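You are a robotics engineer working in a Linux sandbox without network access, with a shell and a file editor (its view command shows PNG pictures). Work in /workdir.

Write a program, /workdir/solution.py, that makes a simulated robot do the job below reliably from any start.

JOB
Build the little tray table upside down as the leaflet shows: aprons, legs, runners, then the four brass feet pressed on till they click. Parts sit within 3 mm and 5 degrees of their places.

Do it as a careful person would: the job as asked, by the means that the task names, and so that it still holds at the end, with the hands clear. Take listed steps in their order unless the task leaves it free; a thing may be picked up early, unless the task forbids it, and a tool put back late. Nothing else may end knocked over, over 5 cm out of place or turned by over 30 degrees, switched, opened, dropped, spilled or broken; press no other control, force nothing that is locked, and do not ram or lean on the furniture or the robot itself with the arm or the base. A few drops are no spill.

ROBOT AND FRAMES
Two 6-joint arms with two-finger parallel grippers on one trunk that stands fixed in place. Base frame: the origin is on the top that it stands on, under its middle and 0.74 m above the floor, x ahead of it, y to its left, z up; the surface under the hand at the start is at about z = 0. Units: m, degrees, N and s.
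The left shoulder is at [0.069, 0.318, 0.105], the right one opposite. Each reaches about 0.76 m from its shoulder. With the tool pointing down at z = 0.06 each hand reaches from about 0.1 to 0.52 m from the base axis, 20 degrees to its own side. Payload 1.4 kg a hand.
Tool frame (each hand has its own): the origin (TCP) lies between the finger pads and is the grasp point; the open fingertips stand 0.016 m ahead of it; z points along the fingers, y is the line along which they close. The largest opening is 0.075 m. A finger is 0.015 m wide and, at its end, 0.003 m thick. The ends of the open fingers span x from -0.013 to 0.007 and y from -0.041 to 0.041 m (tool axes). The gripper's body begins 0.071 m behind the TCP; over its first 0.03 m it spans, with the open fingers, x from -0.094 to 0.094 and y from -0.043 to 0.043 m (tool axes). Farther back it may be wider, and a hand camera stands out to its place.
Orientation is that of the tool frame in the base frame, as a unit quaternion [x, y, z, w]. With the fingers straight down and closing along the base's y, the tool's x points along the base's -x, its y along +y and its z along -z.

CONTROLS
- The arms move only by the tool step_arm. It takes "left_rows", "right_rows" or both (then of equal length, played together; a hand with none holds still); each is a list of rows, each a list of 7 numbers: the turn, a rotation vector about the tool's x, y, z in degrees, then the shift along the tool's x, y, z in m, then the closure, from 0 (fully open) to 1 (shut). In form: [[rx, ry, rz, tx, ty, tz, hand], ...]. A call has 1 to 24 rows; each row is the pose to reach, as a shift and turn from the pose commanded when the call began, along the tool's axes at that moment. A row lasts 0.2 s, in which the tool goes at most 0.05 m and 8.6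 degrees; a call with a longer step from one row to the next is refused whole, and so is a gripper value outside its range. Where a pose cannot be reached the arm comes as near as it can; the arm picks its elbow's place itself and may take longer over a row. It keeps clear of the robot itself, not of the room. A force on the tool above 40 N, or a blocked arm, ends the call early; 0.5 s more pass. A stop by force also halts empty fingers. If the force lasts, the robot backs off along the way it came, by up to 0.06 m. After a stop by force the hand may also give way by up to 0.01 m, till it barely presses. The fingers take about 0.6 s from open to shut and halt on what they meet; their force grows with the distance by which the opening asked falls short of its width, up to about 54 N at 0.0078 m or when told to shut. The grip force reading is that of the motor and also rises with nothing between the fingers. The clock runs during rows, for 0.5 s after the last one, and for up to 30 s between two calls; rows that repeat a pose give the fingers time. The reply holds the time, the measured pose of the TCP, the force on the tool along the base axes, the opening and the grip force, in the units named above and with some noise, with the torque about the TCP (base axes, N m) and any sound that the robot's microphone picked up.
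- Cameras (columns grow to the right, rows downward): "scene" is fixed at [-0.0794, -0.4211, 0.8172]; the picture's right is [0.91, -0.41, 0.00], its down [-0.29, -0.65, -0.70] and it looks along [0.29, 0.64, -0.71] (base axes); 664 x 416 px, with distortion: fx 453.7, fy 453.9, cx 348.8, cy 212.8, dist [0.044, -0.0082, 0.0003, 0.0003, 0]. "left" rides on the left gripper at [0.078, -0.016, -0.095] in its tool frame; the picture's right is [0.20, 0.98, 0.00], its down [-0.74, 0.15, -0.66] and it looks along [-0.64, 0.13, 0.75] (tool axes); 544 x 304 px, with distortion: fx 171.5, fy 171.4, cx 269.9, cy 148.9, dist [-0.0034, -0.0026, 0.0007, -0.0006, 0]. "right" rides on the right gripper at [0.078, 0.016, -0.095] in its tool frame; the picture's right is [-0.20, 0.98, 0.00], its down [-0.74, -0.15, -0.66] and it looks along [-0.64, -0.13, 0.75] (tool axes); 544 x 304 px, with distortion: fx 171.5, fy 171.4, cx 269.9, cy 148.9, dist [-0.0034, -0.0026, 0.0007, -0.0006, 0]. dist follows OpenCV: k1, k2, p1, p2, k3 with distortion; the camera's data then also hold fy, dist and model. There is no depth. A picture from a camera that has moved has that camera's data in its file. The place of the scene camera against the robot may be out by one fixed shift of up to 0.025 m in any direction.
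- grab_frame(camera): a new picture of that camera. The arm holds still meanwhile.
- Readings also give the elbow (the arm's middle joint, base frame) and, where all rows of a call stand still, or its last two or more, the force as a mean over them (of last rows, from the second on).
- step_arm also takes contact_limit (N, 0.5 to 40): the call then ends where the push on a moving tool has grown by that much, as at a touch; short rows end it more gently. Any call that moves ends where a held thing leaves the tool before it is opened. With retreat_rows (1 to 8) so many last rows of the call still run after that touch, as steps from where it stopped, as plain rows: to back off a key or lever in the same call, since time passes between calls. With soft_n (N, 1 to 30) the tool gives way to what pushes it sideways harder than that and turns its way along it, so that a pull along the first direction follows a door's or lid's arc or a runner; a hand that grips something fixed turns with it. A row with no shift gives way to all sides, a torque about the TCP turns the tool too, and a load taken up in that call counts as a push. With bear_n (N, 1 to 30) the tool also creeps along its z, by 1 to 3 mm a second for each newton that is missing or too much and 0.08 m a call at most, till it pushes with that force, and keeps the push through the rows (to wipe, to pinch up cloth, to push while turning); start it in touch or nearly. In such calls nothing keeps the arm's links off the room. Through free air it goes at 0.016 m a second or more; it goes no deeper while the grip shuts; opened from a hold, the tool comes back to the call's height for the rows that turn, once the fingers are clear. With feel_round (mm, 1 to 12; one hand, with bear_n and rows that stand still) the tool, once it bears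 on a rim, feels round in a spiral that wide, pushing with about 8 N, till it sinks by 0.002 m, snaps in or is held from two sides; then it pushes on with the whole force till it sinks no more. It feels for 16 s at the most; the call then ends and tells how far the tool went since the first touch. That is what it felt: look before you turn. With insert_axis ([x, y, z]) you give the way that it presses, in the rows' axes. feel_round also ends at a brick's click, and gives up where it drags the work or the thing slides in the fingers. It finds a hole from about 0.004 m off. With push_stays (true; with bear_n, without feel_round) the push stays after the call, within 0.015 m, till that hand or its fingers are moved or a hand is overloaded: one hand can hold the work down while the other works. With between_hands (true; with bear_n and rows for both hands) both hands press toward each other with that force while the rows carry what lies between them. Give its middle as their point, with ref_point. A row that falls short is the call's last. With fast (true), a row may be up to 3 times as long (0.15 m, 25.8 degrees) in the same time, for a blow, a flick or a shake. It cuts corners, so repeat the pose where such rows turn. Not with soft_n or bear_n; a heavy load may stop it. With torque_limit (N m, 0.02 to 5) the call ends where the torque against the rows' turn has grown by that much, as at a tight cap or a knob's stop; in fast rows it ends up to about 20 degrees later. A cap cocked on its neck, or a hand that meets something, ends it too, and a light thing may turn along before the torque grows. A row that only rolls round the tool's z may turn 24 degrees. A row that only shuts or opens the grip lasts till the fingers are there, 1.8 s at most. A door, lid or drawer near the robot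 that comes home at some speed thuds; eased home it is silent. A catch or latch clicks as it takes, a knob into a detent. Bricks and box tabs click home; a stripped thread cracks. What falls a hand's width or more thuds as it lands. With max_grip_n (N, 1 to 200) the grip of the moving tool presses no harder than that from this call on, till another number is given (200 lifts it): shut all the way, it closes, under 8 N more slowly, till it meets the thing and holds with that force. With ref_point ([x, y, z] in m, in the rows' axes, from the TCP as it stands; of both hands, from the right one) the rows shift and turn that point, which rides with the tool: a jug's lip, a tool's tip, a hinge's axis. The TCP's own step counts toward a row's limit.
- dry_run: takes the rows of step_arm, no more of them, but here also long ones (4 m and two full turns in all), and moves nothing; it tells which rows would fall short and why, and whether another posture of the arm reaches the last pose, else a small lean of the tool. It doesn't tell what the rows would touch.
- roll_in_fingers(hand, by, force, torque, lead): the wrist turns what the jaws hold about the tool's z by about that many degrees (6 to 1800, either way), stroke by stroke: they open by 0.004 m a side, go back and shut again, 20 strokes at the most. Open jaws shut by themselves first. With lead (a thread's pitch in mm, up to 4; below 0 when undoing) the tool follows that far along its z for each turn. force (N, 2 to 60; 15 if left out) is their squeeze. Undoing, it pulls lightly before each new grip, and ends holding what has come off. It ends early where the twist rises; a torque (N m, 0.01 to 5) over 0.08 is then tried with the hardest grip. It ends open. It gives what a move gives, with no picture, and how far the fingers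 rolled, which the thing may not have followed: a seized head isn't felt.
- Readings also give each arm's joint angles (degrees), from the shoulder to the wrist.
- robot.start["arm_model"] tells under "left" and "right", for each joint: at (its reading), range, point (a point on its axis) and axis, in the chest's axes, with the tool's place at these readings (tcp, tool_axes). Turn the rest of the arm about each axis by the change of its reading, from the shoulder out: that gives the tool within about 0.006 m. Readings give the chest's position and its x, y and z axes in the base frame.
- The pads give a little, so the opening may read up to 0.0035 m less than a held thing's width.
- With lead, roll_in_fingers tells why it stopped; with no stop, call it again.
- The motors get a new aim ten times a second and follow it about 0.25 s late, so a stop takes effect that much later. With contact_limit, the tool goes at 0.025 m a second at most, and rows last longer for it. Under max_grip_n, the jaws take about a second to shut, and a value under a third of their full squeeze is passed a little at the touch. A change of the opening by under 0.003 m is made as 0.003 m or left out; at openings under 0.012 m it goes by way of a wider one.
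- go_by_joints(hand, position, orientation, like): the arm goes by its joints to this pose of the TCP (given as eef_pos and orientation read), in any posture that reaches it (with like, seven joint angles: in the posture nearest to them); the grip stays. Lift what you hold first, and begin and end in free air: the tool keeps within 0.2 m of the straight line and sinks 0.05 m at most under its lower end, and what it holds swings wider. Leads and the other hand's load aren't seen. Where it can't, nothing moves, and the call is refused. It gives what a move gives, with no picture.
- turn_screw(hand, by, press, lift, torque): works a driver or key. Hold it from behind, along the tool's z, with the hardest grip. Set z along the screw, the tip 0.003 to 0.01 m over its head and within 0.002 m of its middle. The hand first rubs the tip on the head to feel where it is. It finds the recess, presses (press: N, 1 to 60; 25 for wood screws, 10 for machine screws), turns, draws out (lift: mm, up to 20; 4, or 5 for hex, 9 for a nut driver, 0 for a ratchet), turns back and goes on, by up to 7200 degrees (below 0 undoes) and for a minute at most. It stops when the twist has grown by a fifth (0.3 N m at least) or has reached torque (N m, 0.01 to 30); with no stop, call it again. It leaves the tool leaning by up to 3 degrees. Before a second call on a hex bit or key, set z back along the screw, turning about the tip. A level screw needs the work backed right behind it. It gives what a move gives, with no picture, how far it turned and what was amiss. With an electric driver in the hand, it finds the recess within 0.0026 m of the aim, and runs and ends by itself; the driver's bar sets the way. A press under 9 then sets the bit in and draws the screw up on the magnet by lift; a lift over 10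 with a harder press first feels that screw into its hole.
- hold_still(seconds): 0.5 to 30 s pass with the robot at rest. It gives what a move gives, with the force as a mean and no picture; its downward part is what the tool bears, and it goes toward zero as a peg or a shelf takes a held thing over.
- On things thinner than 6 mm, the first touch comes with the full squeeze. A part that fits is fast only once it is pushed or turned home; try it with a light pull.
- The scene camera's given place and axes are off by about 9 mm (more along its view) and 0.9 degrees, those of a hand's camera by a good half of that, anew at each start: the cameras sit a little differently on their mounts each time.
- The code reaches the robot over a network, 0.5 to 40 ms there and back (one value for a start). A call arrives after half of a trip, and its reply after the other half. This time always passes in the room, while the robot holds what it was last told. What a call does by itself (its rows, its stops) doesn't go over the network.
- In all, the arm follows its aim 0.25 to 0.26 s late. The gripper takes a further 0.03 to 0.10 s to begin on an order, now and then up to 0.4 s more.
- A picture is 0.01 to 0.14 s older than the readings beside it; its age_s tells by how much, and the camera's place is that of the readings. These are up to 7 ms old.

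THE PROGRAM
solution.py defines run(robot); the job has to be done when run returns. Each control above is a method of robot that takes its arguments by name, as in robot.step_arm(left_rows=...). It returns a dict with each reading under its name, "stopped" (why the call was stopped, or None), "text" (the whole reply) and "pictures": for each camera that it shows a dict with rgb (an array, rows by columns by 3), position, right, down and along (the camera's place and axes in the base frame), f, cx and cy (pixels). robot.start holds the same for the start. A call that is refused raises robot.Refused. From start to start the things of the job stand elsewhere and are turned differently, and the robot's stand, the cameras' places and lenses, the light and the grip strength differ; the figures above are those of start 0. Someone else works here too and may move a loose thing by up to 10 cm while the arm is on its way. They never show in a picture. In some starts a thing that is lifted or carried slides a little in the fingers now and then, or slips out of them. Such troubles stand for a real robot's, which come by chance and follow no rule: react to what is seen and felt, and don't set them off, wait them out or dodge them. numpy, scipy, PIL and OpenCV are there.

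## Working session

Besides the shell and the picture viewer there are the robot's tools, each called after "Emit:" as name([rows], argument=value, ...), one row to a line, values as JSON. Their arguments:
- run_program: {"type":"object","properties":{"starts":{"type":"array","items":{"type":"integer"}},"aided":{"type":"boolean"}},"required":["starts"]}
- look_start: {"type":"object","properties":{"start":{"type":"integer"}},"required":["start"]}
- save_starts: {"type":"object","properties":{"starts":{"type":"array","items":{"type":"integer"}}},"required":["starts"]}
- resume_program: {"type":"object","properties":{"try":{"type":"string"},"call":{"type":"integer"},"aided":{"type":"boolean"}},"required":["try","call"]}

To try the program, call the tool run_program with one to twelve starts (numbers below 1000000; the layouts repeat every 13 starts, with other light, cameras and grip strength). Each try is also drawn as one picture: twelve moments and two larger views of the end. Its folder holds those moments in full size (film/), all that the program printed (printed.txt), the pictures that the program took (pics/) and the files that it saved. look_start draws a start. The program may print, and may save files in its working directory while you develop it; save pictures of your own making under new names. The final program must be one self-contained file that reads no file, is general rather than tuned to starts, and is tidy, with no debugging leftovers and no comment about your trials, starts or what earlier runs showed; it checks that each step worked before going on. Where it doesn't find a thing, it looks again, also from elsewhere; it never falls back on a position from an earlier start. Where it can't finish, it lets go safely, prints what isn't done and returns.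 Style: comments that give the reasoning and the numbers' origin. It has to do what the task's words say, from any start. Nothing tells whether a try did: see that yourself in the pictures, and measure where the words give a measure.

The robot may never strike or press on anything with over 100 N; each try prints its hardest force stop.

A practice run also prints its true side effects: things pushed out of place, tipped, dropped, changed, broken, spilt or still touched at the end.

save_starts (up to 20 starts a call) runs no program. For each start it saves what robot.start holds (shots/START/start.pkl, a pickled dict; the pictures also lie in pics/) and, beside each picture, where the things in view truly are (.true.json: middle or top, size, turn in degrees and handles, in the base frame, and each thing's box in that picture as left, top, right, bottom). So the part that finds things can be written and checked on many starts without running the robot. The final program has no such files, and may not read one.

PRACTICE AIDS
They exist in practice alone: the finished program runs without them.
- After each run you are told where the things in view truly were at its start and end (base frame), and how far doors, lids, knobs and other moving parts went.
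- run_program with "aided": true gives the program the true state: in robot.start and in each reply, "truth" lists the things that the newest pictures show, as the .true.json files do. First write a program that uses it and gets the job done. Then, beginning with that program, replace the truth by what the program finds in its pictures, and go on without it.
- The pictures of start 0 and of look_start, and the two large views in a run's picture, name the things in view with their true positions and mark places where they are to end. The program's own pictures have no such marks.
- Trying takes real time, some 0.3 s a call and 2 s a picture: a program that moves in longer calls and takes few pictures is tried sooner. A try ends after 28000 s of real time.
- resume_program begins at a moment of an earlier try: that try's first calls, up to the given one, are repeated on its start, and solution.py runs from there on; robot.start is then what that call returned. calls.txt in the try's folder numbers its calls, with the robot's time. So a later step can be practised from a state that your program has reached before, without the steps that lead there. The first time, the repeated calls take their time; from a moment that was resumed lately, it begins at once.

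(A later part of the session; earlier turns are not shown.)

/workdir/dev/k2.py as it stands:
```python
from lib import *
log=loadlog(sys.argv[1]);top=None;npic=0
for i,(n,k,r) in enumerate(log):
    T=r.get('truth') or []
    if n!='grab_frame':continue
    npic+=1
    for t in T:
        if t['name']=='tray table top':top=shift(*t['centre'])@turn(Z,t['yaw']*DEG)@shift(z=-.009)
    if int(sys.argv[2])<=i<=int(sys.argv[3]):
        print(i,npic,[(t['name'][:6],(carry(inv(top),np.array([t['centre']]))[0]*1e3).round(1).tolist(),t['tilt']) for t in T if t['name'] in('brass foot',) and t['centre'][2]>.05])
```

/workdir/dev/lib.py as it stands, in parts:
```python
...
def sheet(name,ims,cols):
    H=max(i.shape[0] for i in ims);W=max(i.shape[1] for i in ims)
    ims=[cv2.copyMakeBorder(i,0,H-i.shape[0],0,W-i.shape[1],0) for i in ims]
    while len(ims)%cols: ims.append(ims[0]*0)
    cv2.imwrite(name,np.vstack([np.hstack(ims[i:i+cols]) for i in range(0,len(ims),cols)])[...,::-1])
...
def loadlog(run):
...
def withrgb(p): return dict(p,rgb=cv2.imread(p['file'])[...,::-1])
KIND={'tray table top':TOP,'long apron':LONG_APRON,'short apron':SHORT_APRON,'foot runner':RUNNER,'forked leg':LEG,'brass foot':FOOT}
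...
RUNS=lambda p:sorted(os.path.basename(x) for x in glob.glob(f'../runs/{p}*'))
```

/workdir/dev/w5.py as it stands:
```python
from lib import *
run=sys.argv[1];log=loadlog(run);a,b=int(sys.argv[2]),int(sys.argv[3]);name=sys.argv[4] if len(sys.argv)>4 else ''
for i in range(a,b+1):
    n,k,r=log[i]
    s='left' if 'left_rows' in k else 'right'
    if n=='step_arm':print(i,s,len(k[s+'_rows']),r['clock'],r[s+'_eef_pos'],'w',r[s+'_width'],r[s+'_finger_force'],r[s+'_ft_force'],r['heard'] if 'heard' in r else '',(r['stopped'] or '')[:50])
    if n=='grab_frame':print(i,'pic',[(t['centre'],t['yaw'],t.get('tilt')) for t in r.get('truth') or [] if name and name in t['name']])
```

View /workdir/runs/015_start32/film.png

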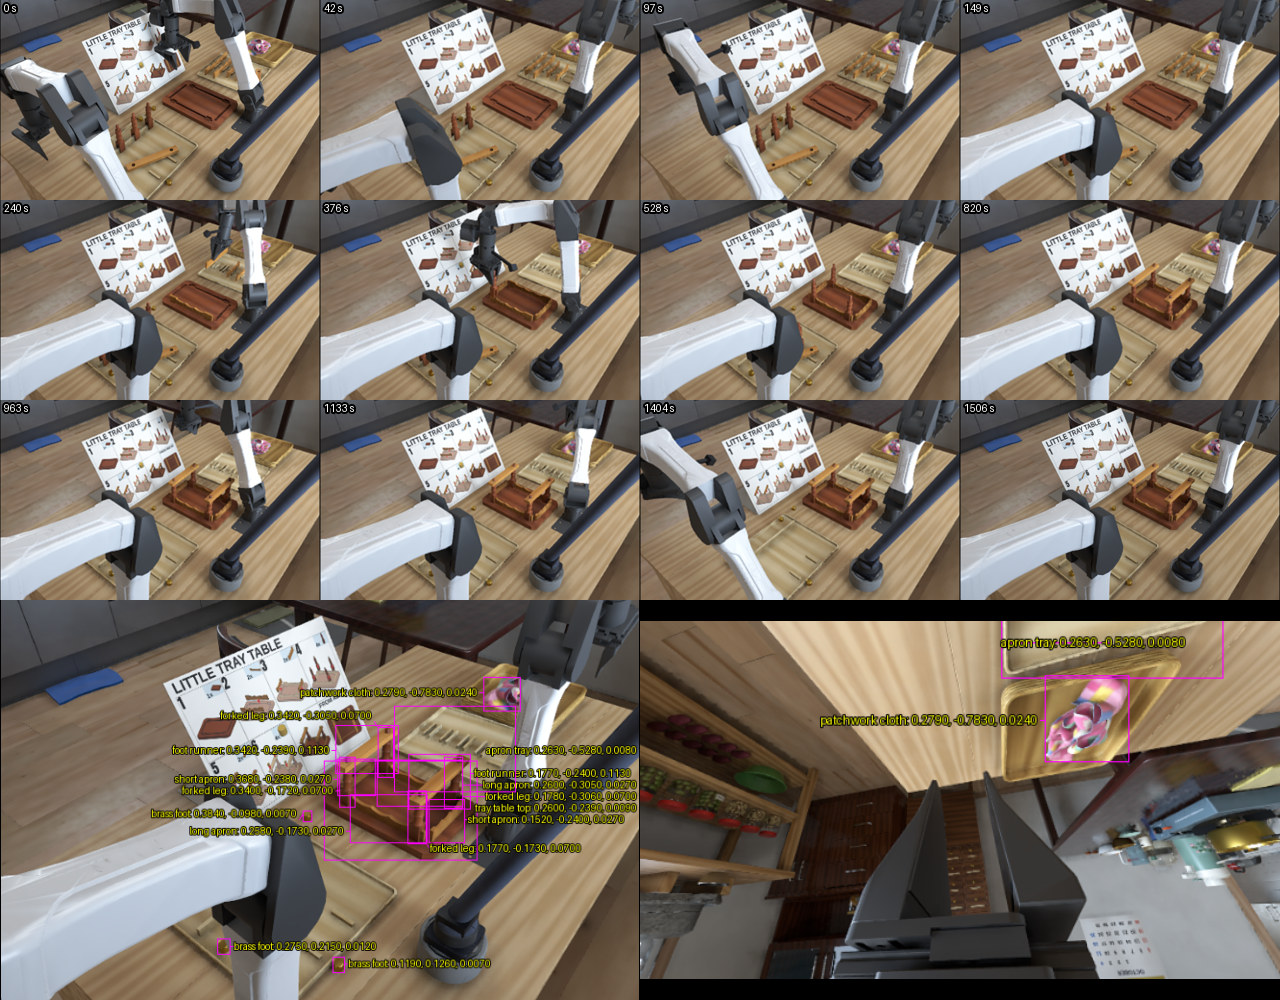

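```bash
cd /workdir && for a in "32 377 386" "32 458 471" "37 430 439" "36 397 405" "27 750 759"; do set -- $a; echo == $1; dev/LL 015_start$1 $2 $3 | grep -v "fit top" | grep -E "pic|fit|at part" | tail -9; done; cat dev/w2.py
```

```text
== 32
      pic 137 right w30.0
        fit foot  43 q0.69 s0.3   [ 0.   0.   0.  -0.5  0.3 -0.2]
      pic 138 right w30.0
        fit foot  44 q0.50 s0.8   [-0.   0.  -0.1  0.3 -0.7 -0.2]
      pic 139 right w30.0
        fit foot  44 q0.68 s0.8   [ 0.   0.  -0.   0.4 -0.1 -0.5]
 385  676.9 at part [-0.42 -0.65  6.13]
== 32
        fit foot  43 q0.66 s0.7   [ 0.  -0.  -0.   1.2  0.7 -0.5]
      pic 169 right w30.0
        fit foot  44 q0.68 s0.8   [-0.   0.   0.  -0.7  0.3 -0. ]
      pic 170 right w30.0
        fit foot  44 q0.62 s0.7   [-0.   0.   0.  -0.4  0.5 -0.3]
 467  836.3 at part [-0.55 -1.17 -0.8 ]
      pic 171 right w30.0
        fit foot  44 q0.52 s0.5   [ 0.   0.  -0.   0.2 -0.1 -0.2]
 469  839.7 at part [-0.18 -0.07  1.43]
== 37
      pic 156 left w29.7
        fit foot  21 q0.54 s0.1   [ 0.  -0.  -0.   0.1  0.   0. ]
      pic 157 left w29.7
        fit foot  44 q0.70 s1.4   [ 0.  -0.   0.   0.4  1.  -0.2]
      pic 158 left w29.5
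        fit foot  44 q0.81 s0.9   [ 0.   0.   0.  -0.2  0.3 -0.2]
 439  766.5 at part [ 1.61 -0.23 10.  ]
== 36
      pic 147 left w29.7
        fit foot  43 q0.60 s0.5   [-0.1 -0.   0.  -0.1  1.  -0.2]
      pic 148 left w29.7
        fit foot  41 q0.69 s1.4   [-0.  -0.  -0.1  0.2 -1.2  1. ]
      pic 149 left w29.7
        fit foot  41 q0.56 s0.8   [-0.   0.  -0.1  0.5 -0.5 -0.2]
 405  730.6 at part [-0.36  2.56  5.46]
== 27
      pic 288 left w30.0
        fit foot  44 q0.77 s0.4   [ 0.  -0.  -0.   0.2 -0.2 -0.6]
      pic 289 left w30.0
        fit foot  44 q0.60 s1.2   [ 0.  -0.   0.   0.7  0.3 -0.6]
      pic 290 left w29.7
        fit foot  45 q0.65 s0.7   [-0.  -0.   0.  -0.1  0.1 -0.2]
 759 1408.9 at part [2.38 2.08 9.21]
from lib import *
ims=[]
for a in sys.argv[1:]:
    run,pics,crop=a.split(':');crop=list(map(int,crop.split(',')));log=loadlog(run);P=[p for n,k,r in log if n=='grab_frame' for c,p in r['pictures'].items() if c!='scene']
    F=list(stream(f'../runs/{run}/fits.pkl'));pics=list(map(int,pics.split(',')));sc=5
    for n in pics:
        im=cv2.resize(withrgb(P[n-1])['rgb'],None,fx=sc,fy=sc,interpolation=cv2.INTER_CUBIC)
        for m,name,px,sup,pose,good in F:
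            if m==pics[0] and name!='top':
                for u in px:cv2.circle(im,tuple(((u+.5)*sc*16-8).astype(int)),14,(0,255,0),-1,cv2.LINE_AA,4)
        im=im[crop[1]*sc:crop[3]*sc,crop[0]*sc:crop[2]*sc].copy();cv2.putText(im,str(n),(3,18),0,.7,(255,255,0),2);ims.append(im)
sheet('../pics/a.png',ims,len(ims)//len(sys.argv[1:]) if len(sys.argv)>2 else 3)
```

```bash
cd /workdir/dev && cat > multi.py <<'E'
# multi.py scale cols crop run:pic,pic ... : raw pictures of several runs
from lib import *
sc=float(sys.argv[1]);cols=int(sys.argv[2]);crop=list(map(int,sys.argv[3].split(',')));ims=[]
for a in sys.argv[4:]:
    run,pics=a.split(':');log=loadlog(run);P=[p for n,k,r in log if n=='grab_frame' for c,p in r['pictures'].items() if c!='scene']
    for n in map(int,pics.split(',')):
        im=withrgb(P[n-1])['rgb'][crop[1]:crop[3],crop[0]:crop[2]]
        im=cv2.resize(im,None,fx=sc,fy=sc,interpolation=cv2.INTER_CUBIC);cv2.putText(im,run[-2:]+':'+str(n),(3,18),0,.7,(255,255,0),2);ims.append(im)
sheet('../pics/a.png',ims,cols)
E
python multi.py 2.5 3 150,40,390,210 015_start32:137,138,139,169,170,171 015_start37:156,157,158 015_start36:147,148,149
```

```text
(no output)
```

View /workdir/pics/a.png

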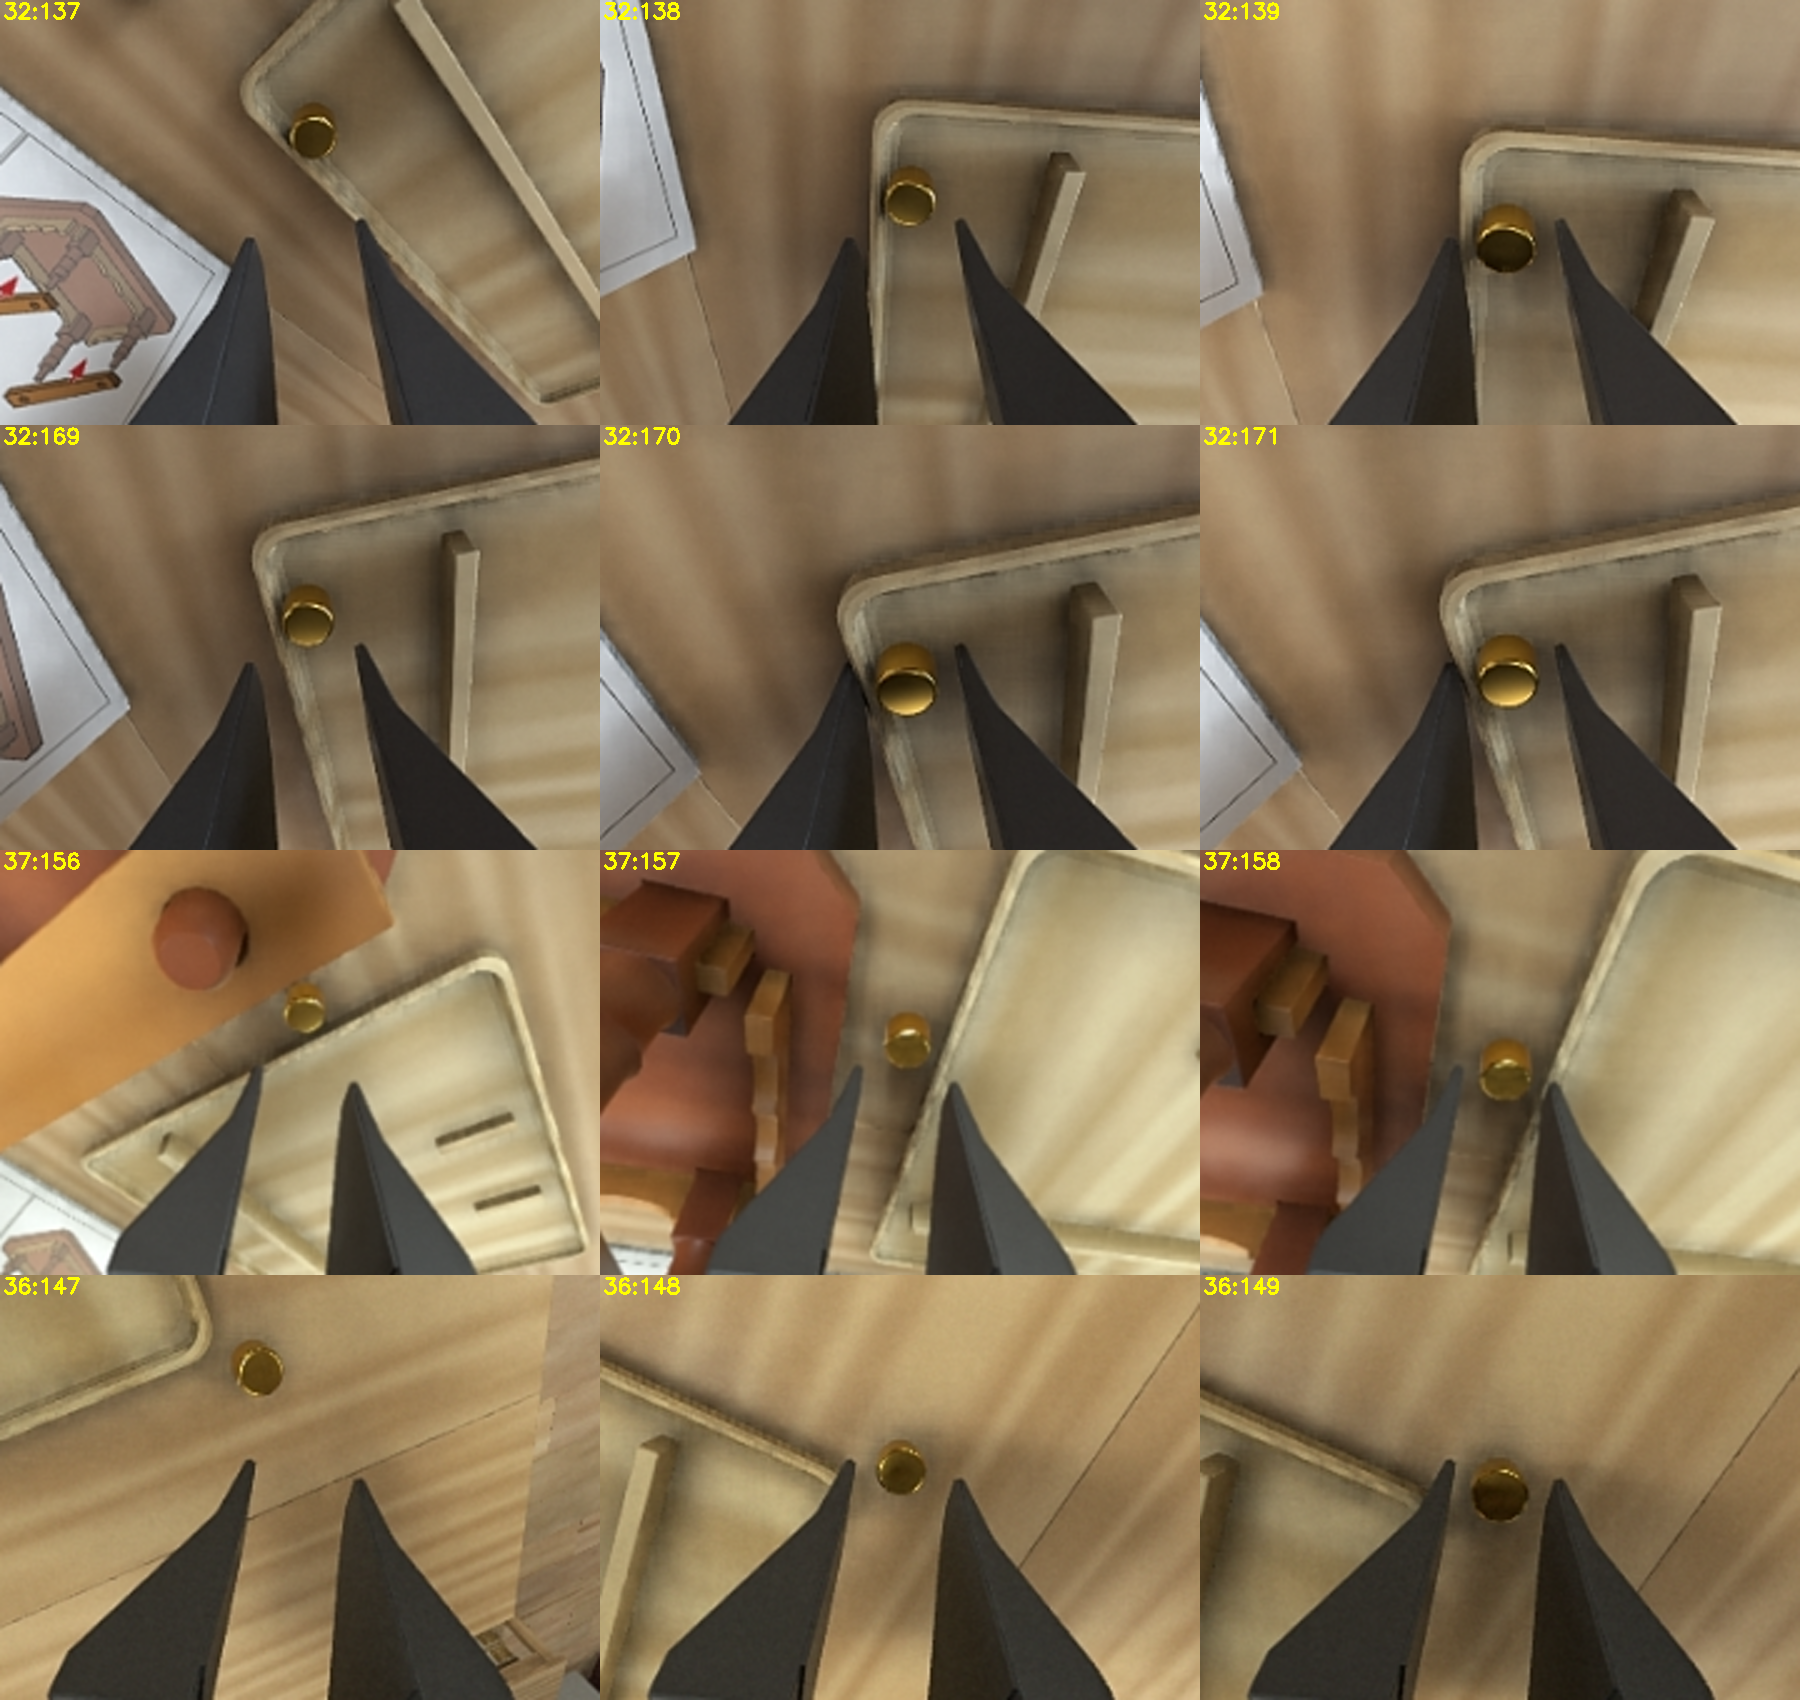

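```bash
cd /workdir/dev && cat > u1.py <<'E'
from lib import *
import json
for run in RUNS('015')+RUNS('014'):
    log=loadlog(run);seen={}
    for n,k,r in log[:80]:
        for t in r.get('truth') or []:
            if t['name'] not in KIND and t['name'] not in seen: seen[t['name']]=t
            if t['name']=='tray table top': seen.setdefault('top',t)
    print(run,int(run[-2:])%13)
    for t in seen.values(): 
        if 'tray' in t['name']: print('   ',t['name'],t['centre'],t['size'],t['yaw'])
print([ (k) for k in seen], t.keys())
E
python u1.py
```

```text
015_start26 0
    tray table top [0.295, 0.228, 0.009] [0.26, 0.19, 0.018] -95.0
    leg tray [0.31, 0.545, 0.012] [0.29, 0.26, 0.023] -90.0
    apron tray [0.31, -0.065, 0.008] [0.25, 0.26, 0.015] -90.0
    tray table leaflet [0.584, 0.231, 0.133] [0.42, 0.193, 0.265] -86.0
015_start27 1
    tray table top [0.297, 0.127, 0.009] [0.26, 0.19, 0.018] -95.0
    leg tray [0.31, 0.445, 0.012] [0.29, 0.26, 0.023] -90.0
    apron tray [0.317, -0.168, 0.008] [0.25, 0.26, 0.015] -93.0
    tray table leaflet [0.579, 0.131, 0.133] [0.42, 0.193, 0.265] -90.0
015_start28 2
    tray table top [0.315, -0.204, 0.009] [0.26, 0.19, 0.018] -12.0
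    apron tray [0.31, -0.465, 0.008] [0.25, 0.26, 0.015] -90.0
    leg tray [0.302, 0.145, 0.012] [0.29, 0.26, 0.023] -90.0
    tray table leaflet [0.592, -0.102, 0.133] [0.42, 0.193, 0.265] -88.0
015_start29 3
    tray table top [0.289, 0.239, 0.009] [0.26, 0.19, 0.018] -88.0
    leg tray [0.31, 0.545, 0.012] [0.29, 0.26, 0.023] -90.0
    apron tray [0.31, -0.065, 0.008] [0.25, 0.26, 0.015] -90.0
    tray table leaflet [0.587, 0.247, 0.133] [0.42, 0.193, 0.265] -94.0
015_start30 4
    tray table top [0.276, -0.179, 0.009] [0.26, 0.19, 0.018] -157.0
    leg tray [0.316, 0.147, 0.012] [0.29, 0.26, 0.023] -91.0
    apron tray [0.31, -0.465, 0.008] [0.25, 0.26, 0.015] -90.0
    tray table leaflet [0.59, -0.122, 0.133] [0.42, 0.193, 0.265] -88.0
015_start31 5
    tray table top [0.295, 0.13, 0.009] [0.26, 0.19, 0.018] -90.0
    leg tray [0.31, 0.445, 0.012] [0.29, 0.26, 0.023] -90.0
    apron tray [0.31, -0.165, 0.008] [0.25, 0.26, 0.015] -90.0
    tray table leaflet [0.577, 0.089, 0.133] [0.42, 0.193, 0.265] -93.0
015_start32 6
    tray table top [0.26, -0.239, 0.009] [0.26, 0.19, 0.018] -179.0
    tray table leaflet [0.554, -0.196, 0.133] [0.42, 0.193, 0.265] -91.0
    leg tray [0.26, 0.095, 0.012] [0.29, 0.26, 0.023] -90.0
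    apron tray [0.263, -0.528, 0.008] [0.25, 0.26, 0.015] -88.0
015_start33 7
    tray table top [0.294, 0.121, 0.009] [0.26, 0.19, 0.018] -88.0
    leg tray [0.304, 0.452, 0.012] [0.29, 0.26, 0.023] -88.0
    apron tray [0.31, -0.165, 0.008] [0.25, 0.26, 0.015] -90.0
    tray table leaflet [0.6, 0.101, 0.133] [0.42, 0.193, 0.265] -90.0
015_start34 8
    tray table top [0.296, 0.25, 0.009] [0.26, 0.19, 0.018] -88.0
    leg tray [0.307, 0.552, 0.012] [0.29, 0.26, 0.023] -92.0
    apron tray [0.31, -0.065, 0.008] [0.25, 0.26, 0.015] -90.0
    tray table leaflet [0.567, 0.205, 0.133] [0.42, 0.193, 0.265] -93.0
015_start36 10
    tray table top [0.294, 0.119, 0.009] [0.26, 0.19, 0.018] -89.0
    apron tray [0.317, -0.162, 0.008] [0.25, 0.26, 0.015] -90.0
    leg tray [0.31, 0.445, 0.012] [0.29, 0.26, 0.023] -90.0
    tray table leaflet [0.588, 0.099, 0.133] [0.42, 0.193, 0.265] -88.0
015_start37 11
    tray table top [0.295, 0.23, 0.009] [0.26, 0.19, 0.018] -90.0
    leg tray [0.31, 0.545, 0.012] [0.29, 0.26, 0.023] -90.0
    apron tray [0.316, -0.052, 0.008] [0.25, 0.26, 0.015] -86.0
    tray table leaflet [0.58, 0.303, 0.133] [0.42, 0.193, 0.265] -94.0
015_start38 12
    tray table top [0.295, 0.23, 0.009] [0.26, 0.19, 0.018] -90.0
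    leg tray [0.31, 0.545, 0.012] [0.29, 0.26, 0.023] -90.0
    apron tray [0.311, -0.077, 0.008] [0.25, 0.26, 0.015] -87.0
    tray table leaflet [0.58, 0.291, 0.133] [0.42, 0.193, 0.265] -88.0
014_start13 0
    tray table top [0.295, 0.228, 0.009] [0.26, 0.19, 0.018] -95.0
    leg tray [0.31, 0.545, 0.012] [0.29, 0.26, 0.023] -90.0
    apron tray [0.31, -0.065, 0.008] [0.25, 0.26, 0.015] -90.0
    tray table leaflet [0.584, 0.231, 0.133] [0.42, 0.193, 0.265] -86.0
014_start22 9
    tray table top [0.245, 0.28, 0.009] [0.26, 0.19, 0.018] -90.0
    tray table leaflet [0.533, 0.223, 0.133] [0.42, 0.193, 0.265] -92.0
    leg tray [0.25, 0.579, 0.012] [0.29, 0.26, 0.023] -88.0
    apron tray [0.267, -0.023, 0.008] [0.25, 0.26, 0.015] -92.0
['top', 'tray table leaflet', 'patchwork cloth', 'leg tray', 'apron tray', 'flat bamboo basket'] dict_keys(['name', 'centre', 'size', 'yaw', 'tilt', 'foot_top_z'])
```

```bash
cd /workdir && dev/L 015_start28 440 640 | cut -c1-150 | grep -v "found\|seen" | head -120
```

```text
 466  851.8 stock cpu 19 [('to', 'N'), ('ru', 'T'), ('lo', 'T'), ('ru', 'T'), ('lo', 'T'), ('sh', 'T'), ('sh', 'T'), ('le', 'T'), ('le', 'T'), ('le', 
 466  851.8 MOVE foot right  [246.77 122.91   4.51] [-82.  66. 119.] True 2.59 [   7.2     0.95 -164.85    1.35    0.36  -18.96]
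 470  871.9 check foot 43 0.7 True 0.5 486.0
 473  877.7 check foot 44 0.85 True 0.53 603.0
 475  881.9 at part [-0.2894 -0.6048  0.1819]
 479  884.3 MOVE foot right held [244.36 123.11  38.36] [-82.  66. 119.] True 1.42 [   7.13    0.98 -164.66    0.97    0.13  -18.95]
 482  893.4 peg [ 0.6842 -0.065 ]
 484  897.2 peg [ 0.6864 -0.0668]
 485  900.5 lowered [-0.12 -0.   -0.01  0.65 -0.8   4.76]
 486  903.1 lowered [-0.61  0.07  0.28  1.66 -1.48 -0.77]
 487  903.1 down [-0.67 -0.14  0.19  0.48 -1.48 -0.86] -0.73
 488  904.8 press 10 [-0.23  0.5   0.06 -0.91  0.18 -2.72] [-0.6, 0.4, 9.3] False
 489  906.4 press 14 [ 0.27  0.62  0.02 -0.21  0.42 -3.41] [-1.1, -1.6, 12.5] False
 490  907.9  !! step_arm snap None
 490  907.9 press 18 [ 0.54  0.83 -0.12 -0.9   0.14 -4.55] [1.2, 0.6, 15.1] True
 493  911.5 MOVE foot right  [308.68 193.64   3.84] [-82. -66. 119.] True 3.6 [-16.35 -21.3  -73.73   1.75  -6.53 -19.54]
 498  922.7 check foot 45 0.78 True 0.54 481.0
 501  928.5 check foot 45 0.7 True 0.41 715.0
 503  932.6 at part [-0.67  0.09 -1.49]
 505  936.0 at part [0.48 1.65 2.53]
 509  939.3 MOVE foot right held [308.56 194.25  47.16] [-82. -66. 119.] True 0.36 [-16.58 -21.62 -73.64   1.22  -4.43 -21.31]
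 511  943.5 peg [-0.4495 -0.475 ]
 513  947.4 peg [-0.4712 -0.4605]
 514  950.7 lowered [-0.07  0.05  0.01  0.08 -0.95  3.98]
 515  953.2 lowered [ 0.36 -0.66 -0.08  0.92  0.45  0.84]
 516  953.2 down [ 0.37 -0.72 -0.1   0.5   1.36  1.39] 1.56
 517  954.9 press 10 [-0.13 -0.01  0.01 -0.3  -1.05 -1.13] [-1.1, -0.2, 8.5] False
 518  956.5 press 14 [-0.19  0.23  0.06 -1.01  0.19 -1.59] [1.3, 0.5, 14.0] False
 519  958.0  !! step_arm snap None
 519  958.0 press 18 [-0.37  0.67  0.08 -1.04 -1.15 -3.73] [0.2, -0.1, 16.0] True
 522  961.7 MOVE foot left  [399.07 250.69   5.17] [ 82. -66. 119.] True 3.84 [ 15.69 -15.69  89.    -0.     5.47 -19.59]
 527  973.0 check foot 45 0.82 True 0.44 431.0
 530  978.8 check foot 44 0.88 True 0.57 564.0
 532  983.1 at part [-0.72  0.23 -1.17]
 534  986.5 at part [ 1.05  0.44 -0.07]
 538  989.4 SLID [ 0.    0.    0.    3.76  0.   10.34]
 538  989.4 MOVE foot left held [399.1  248.61  29.1 ] [ 82. -66. 119.] True 0.21 [ 15.69 -15.71  88.94   0.     5.9  -31.23]
 540  993.0 peg [0.1  1.23]
 542  997.1 peg [0.05 1.23]
 543 1000.5 lowered [-0.03 -0.03  0.01 -0.07  0.05  4.49]
 544 1003.0 lowered [ 0.11 -0.04  0.1  -0.77  0.32 -5.03]
 545 1003.0 down [ 0.15  0.07  0.2  -0.37  0.06 -5.67] -5.63
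 546 1004.8 press 10 [  1.88   0.08   0.06  -0.28   3.14 -11.47] [-0.6, 1.1, 5.0] False
 548 1009.3 peg [0.01 1.24]
 549 1012.8 lowered [ 0.15 -0.26  0.4  -0.49  1.34  4.72]
 550 1015.3 lowered [-0.36  0.03  0.12 -0.06 -0.81 -2.75]
 551 1015.3 down [-0.28  0.12  0.03 -0.2  -1.1  -3.38] -3.32
 552 1017.3 press 10 [  1.72  -0.11   0.2    0.86   4.   -11.39] [-2.3, 4.4, 3.3] False
 554 1021.8 peg [-0.01  1.24]
 555 1025.2 lowered [-0.25  0.06  0.29 -0.11  0.11  3.57]
 556 1027.7 lowered [ 0.08 -0.22  0.05 -1.59 -0.05 -4.49]
 557 1027.7 down [ 0.13 -0.08  0.06 -1.3   0.01 -5.22] -5.19
 558 1029.4 press 10 [  1.7   -0.06   0.05   0.26   3.98 -11.25] [0.5, -0.1, 6.5] False
 560 1034.0 peg [-0.    1.24]
 561 1037.4 lowered [-0.25  0.13  0.23 -0.75  0.24  4.57]
 562 1039.9 lowered [-0.19  0.04  0.16  0.52 -0.13 -2.7 ]
 563 1039.9 down [-0.11  0.16  0.14  0.56 -0.42 -3.49] -3.45
 564 1041.7 press 10 [  1.79   0.01  -0.09  -1.06   3.04 -11.01] [0.4, -1.9, 7.1] False
 566 1046.4 peg [0.01 1.25]
 567 1049.8 lowered [ 0.03 -0.04  0.39 -0.12  0.68  3.01]
 568 1052.3 lowered [-0.12 -0.07  0.07 -0.07 -0.41 -4.37]
 569 1052.3 down [-0.02  0.05  0.08  1.06 -0.6  -4.79] -4.78
 570 1054.1 press 10 [  1.84   0.04   0.     0.17   3.49 -11.36] [-2.3, 2.7, 4.2] False
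 572 1058.7 peg [-0.    1.25]
 573 1062.1 lowered [-0.2  -0.03  0.4  -0.18 -0.73  4.26]
 574 1064.6 lowered [-0.39 -0.17 -0.02  0.13 -1.34 -2.24]
 575 1064.6 down [-0.3  -0.01  0.    0.29 -1.47 -2.74] -2.69
 576 1066.3 press 10 [ 0.54 -0.23 -0.06 -0.02  0.98 -4.19] [-0.5, -2.0, 8.5] False
 577 1067.9 press 14 [ 0.79 -0.21 -0.16 -1.24  1.28 -4.84] [2.3, -1.5, 15.3] False
 578 1069.4 press 18 [ 1.53 -0.21  0.06  0.57  2.56 -6.31] [0.1, 0.4, 15.1] False
 581 1075.3 peg [0.   1.26]
 582 1079.0 lowered [-0.14 -0.14 -0.03 -2.83 -0.23  4.88]
 583 1081.5 lowered [-0.15 -0.11 -0.03 -0.97 -1.01 -3.39]
 584 1081.5 down [-0.05 -0.04  0.03 -0.21 -0.94 -4.09] -4.07
 585 1083.2 press 10 [  1.84  -0.08   0.13  -0.66   3.29 -11.39] [-2.0, 2.5, 3.3] False
 587 1087.8 peg [0.   1.26]
 588 1091.1 lowered [ 0.03 -0.23  0.25  1.25  0.38  5.03]
 589 1093.6 lowered [ 0.28 -0.06  0.14 -0.91  0.96 -4.28]
 590 1093.6 down [ 0.38  0.05  0.17  0.55  0.74 -5.11] -5.04
 591 1095.3 press 10 [  1.6   -0.     0.29  -0.4    2.97 -11.16] [1.5, -3.7, 7.9] False
 593 1099.8 peg [-0.01  1.25]
 594 1103.3 lowered [-0.14 -0.03  0.19 -1.29 -0.4   4.56]
 595 1105.8 lowered [-0.13 -0.08  0.21 -0.09  0.74 -2.76]
 596 1105.8 down [-0.05  0.07  0.26  0.4   0.31 -3.21] -3.19
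 597 1107.5 press 10 [  1.75  -0.02   0.07  -0.42   3.88 -10.71] [1.8, -2.9, 7.7] False
 599 1112.1 peg [-0.01  1.25]
 600 1115.6 lowered [-0.07 -0.19  0.58  1.99  0.11  3.78]
 601 1118.1 lowered [-0.09 -0.02  0.13  0.58 -0.04 -3.15]
 602 1118.1 down [ 0.01  0.09  0.21  1.19 -0.04 -3.91] -3.89
 603 1119.9 press 10 [  1.53   0.12   0.03  -0.32   3.3  -10.92] [1.0, -1.7, 6.2] False
 603 1119.9 SETBACK a foot won't go in
```

View /workdir/runs/015_start28/film.png

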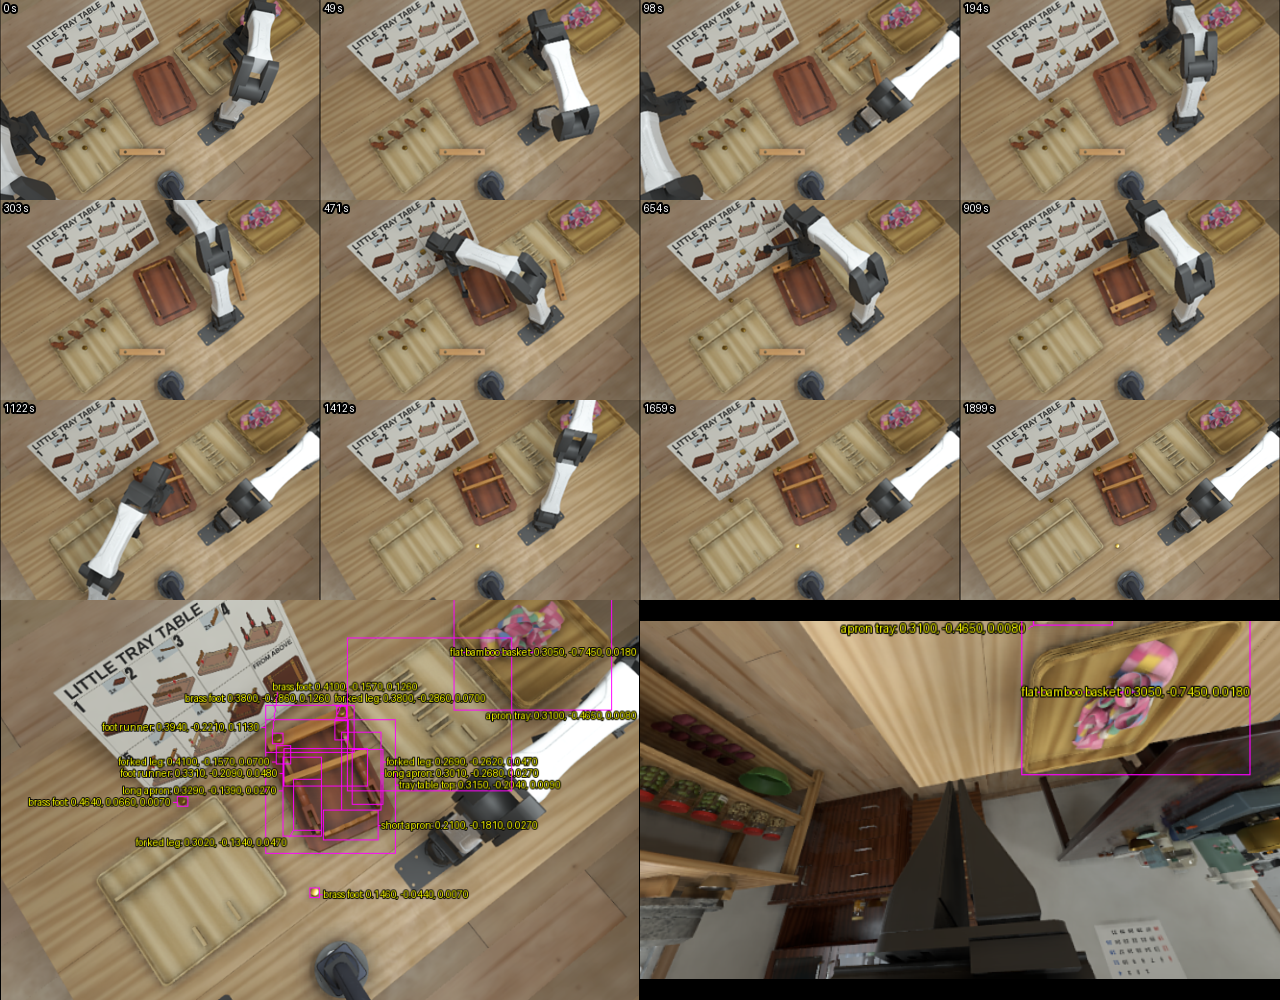

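```bash
cd /workdir/dev && ./LL 015_start28 532 547 | head -50; python k2.py 015_start28 534 548; python w5.py 015_start28 532 540 foot | cut -c1-250
```

```text
 532  983.1 at part [-0.72  0.23 -1.17]
      pic 191 left w30.3
        fit top  113 q0.82 s0.3   [-0.  -0.  -0.   0.2  0.1 -0. ]
        fit foot  45 q0.89 s0.5   [-0.  -0.  -0.   0.1 -0.1  0.1]
 534  986.5 at part [ 1.05  0.44 -0.07]
      pic 192 left w16.5
        fit top  96 q0.81 s0.2   [-0.  -0.  -0.   0.  -0.  -0.1]
      pic 193 left w16.5
        fit top  97 q0.85 s0.4   [-0.  -0.  -0.   0.3  0.1 -0.1]
 538  989.4 slide 0.5 0.65 [  0.   0.   0.   0.   0. -11.]
 538  989.4 SLID [ 0.    0.    0.    3.76  0.   10.34]
        fit foot held 31 q0.06 s0.7  BAD [ 0.2 -0.   0.1  0.   0.4 -0.5]
 538  989.4 MOVE foot left held [399.1  248.61  29.1 ] [ 82. -66. 119.] True 0.21 [ 15.69 -15.71  88.94   0.     5.9  -31.23]
      pic 194 left w16.5
        fit top  143 q0.59 s0.6   [-0.  -0.   0.   0.3 -0.  -0.1]
 540  993.0 slide 0.41 0.44 [ 0.   0.   0.   0.   0.  -0.5]
        fit leg  83 q0.41 s0.7   [-0.  -0.  -0.2 -0.5  0.2  0.1]
 540  993.0 peg [0.1  1.23]
      pic 195 left w16.5
        fit top  162 q0.56 s0.8   [-0.  -0.   0.   0.3 -0.2 -0.2]
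 542  997.1 slide 0.61 0.61 [0. 1. 0. 0. 0. 0.]
        fit leg  70 q0.31 s0.4  BAD [-0.  -0.  -0.  -0.1  0.2 -0.1]
 542  997.1 peg [0.05 1.23]
 542  997.1 seen 0 [ 0.18  0.09 -0.13  0.    0.54 11.18]
 543 1000.5 lowered [-0.03 -0.03  0.01 -0.07  0.05  4.49]
 544 1003.0 lowered [ 0.11 -0.04  0.1  -0.77  0.32 -5.03]
      pic 196 left w16.5
        fit top  162 q0.57 s0.8   [-0.  -0.  -0.   0.5  0.2 -0. ]
 545 1003.0 slide 0.36 0.37 [0.  1.  0.  0.  0.  0.5]
 545 1003.0 down [ 0.15  0.07  0.2  -0.37  0.06 -5.67] -5.63
 546 1004.8 press 10 [  1.88   0.08   0.06  -0.28   3.14 -11.47] [-0.6, 1.1, 5.0] False
      pic 197 left w16.5
        fit top  162 q0.55 s0.8   [-0.  -0.   0.   0.3  0.  -0.2]
534 191 [('brass ', [81.8, -65.3, 126.0], 0), ('brass ', [82.0, 67.2, 126.0], 0)]
536 192 [('brass ', [81.8, -65.3, 126.0], 0), ('brass ', [82.0, 67.2, 126.0], 0)]
538 193 [('brass ', [81.8, -65.3, 126.0], 0), ('brass ', [82.0, 67.2, 126.0], 0)]
540 194 [('brass ', [-82.0, 66.3, 172.0], 1), ('brass ', [81.8, -65.3, 126.0], 0), ('brass ', [82.0, 67.2, 126.0], 0)]
542 195 [('brass ', [-82.8, 65.1, 149.0], 1), ('brass ', [81.8, -65.3, 126.0], 0), ('brass ', [82.0, 67.2, 126.0], 0)]
545 196 [('brass ', [-82.5, 64.1, 131.0], 1), ('brass ', [81.8, -65.3, 126.0], 0), ('brass ', [82.0, 67.2, 126.0], 0)]
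548 197 [('brass ', [-82.5, 64.1, 150.0], 1), ('brass ', [81.8, -65.3, 126.0], 0), ('brass ', [82.0, 67.2, 126.0], 0)]
532 pic [([0.234, -0.187, 0.113], 77.0, 0), ([0.394, -0.221, 0.113], 77.0, 0), ([0.404, 0.245, 0.012], 163.0, 0), ([0.38, -0.286, 0.126], 71.0, 0), ([0.41, -0.157, 0.126], -59.0, 0), ([0.464, 0.066, 0.007], 39.0, 0)]
533 left 14 986.5 [0.4047, 0.2496, 0.023] w 0.0303 0.0 [0.4, 0.0, 0.5]  
534 pic [([0.234, -0.187, 0.113], 77.0, 0), ([0.394, -0.221, 0.113], 77.0, 0), ([0.404, 0.245, 0.012], 163.0, 0), ([0.38, -0.286, 0.126], 71.0, 0), ([0.41, -0.157, 0.126], -59.0, 0), ([0.464, 0.066, 0.007], 39.0, 0)]
535 left 1 987.5 [0.4047, 0.2495, 0.0233] w 0.0165 52.6 [-0.1, 0.0, 0.3]  
536 pic [([0.234, -0.187, 0.113], 77.0, 0), ([0.394, -0.221, 0.113], 77.0, 0), ([0.405, 0.245, 0.012], 163.0, 0), ([0.38, -0.286, 0.126], 71.0, 0), ([0.41, -0.157, 0.126], -59.0, 0), ([0.464, 0.066, 0.007], 39.0, 0)]
537 left 6 989.4 [0.4037, 0.2495, 0.0595] w 0.0165 53.0 [0.3, -0.2, 0.1]  
538 pic [([0.234, -0.187, 0.113], 77.0, 0), ([0.394, -0.221, 0.113], 77.0, 0), ([0.404, 0.245, 0.048], 163.0, 1), ([0.38, -0.286, 0.126], 71.0, 0), ([0.41, -0.157, 0.126], -59.0, 0), ([0.464, 0.066, 0.007], 39.0, 0)]
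539 left 14 993.0 [0.2499, -0.1115, 0.185] w 0.0165 53.3 [1.7, -4.0, 2.6]  
540 pic [([0.234, -0.187, 0.113], 77.0, 0), ([0.394, -0.221, 0.113], 77.0, 0), ([0.25, -0.121, 0.172], -180.0, 1), ([0.38, -0.286, 0.126], 71.0, 0), ([0.41, -0.157, 0.126], -59.0, 0), ([0.464, 0.066, 0.007], 39.0, 0)]
```

```bash
cd /workdir/dev && python multi.py 4 4 220,80,330,180 015_start28:191,192,193,194,195,196,197,198; for r in 015_start{26,27,28,29,30,31,32,33,34,36,37,38}; do grep -H "SLID" -B1 ../runs/$r/log.txt | grep -v "^--" | cut -c9-130; done
```

```text
015_start26/log.txt- 521  927.7 slide 0.45 0.58 [ 0.  -2.   0.   0.   0.  -1.5]
015_start26/log.txt: 521  927.7 SLID [ 0.   -2.    0.    0.13  0.    1.49]
015_start27/log.txt- 530  977.1 slide 0.51 0.66 [ 0.  0.  0.  0.  0. -1.]
015_start27/log.txt: 530  977.1 SLID [0.   0.   0.   0.17 0.   0.99]
015_start28/log.txt- 538  989.4 slide 0.5 0.65 [  0.   0.   0.   0.   0. -11.]
015_start28/log.txt: 538  989.4 SLID [ 0.    0.    0.    3.76  0.   10.34]
015_start29/log.txt- 407  719.9 slide 0.3 0.45 [ 0.  -3.   0.   0.   0.  -1.5]
015_start29/log.txt: 407  719.9 SLID [ 0.   -3.    0.    0.26  0.    1.48]
015_start30/log.txt- 303  565.0 slide 0.32 0.45 [ 0. -2.  0.  1.  0.  0.]
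015_start30/log.txt: 303  565.0 SLID [ 0.   -2.    0.   -0.97  0.   -0.26]
015_start30/log.txt- 835 1584.6 slide 0.47 0.62 [ 0.  -2.   0.   0.   0.  -2.5]
015_start30/log.txt: 835 1584.6 SLID [ 0.   -2.    0.   -0.86  0.    2.35]
015_start30/log.txt- 891 1692.5 slide 0.27 0.46 [ 0. -1.  0.  0.  0. -5.]
015_start30/log.txt: 891 1692.5 SLID [ 0.   -1.    0.   -1.88  0.    4.64]
015_start33/log.txt- 232  462.0 slide 0.18 0.43 [ 0. -1.  0.  0.  0. -2.]
015_start33/log.txt: 232  462.0 SLID [ 0.   -1.    0.   -0.18  0.    1.99]
015_start36/log.txt- 200  382.8 slide 0.08 0.43 [ 0.  2.  0.  0.  0. -4.]
015_start36/log.txt: 200  382.8 SLID [0.   2.   0.   2.   0.   3.46]
015_start37/log.txt- 396  695.2 slide 0.31 0.44 [ 0.  0.  0.  0.  0. -1.]
015_start37/log.txt: 396  695.2 SLID [0.   0.   0.   0.08 0.   1.  ]
```

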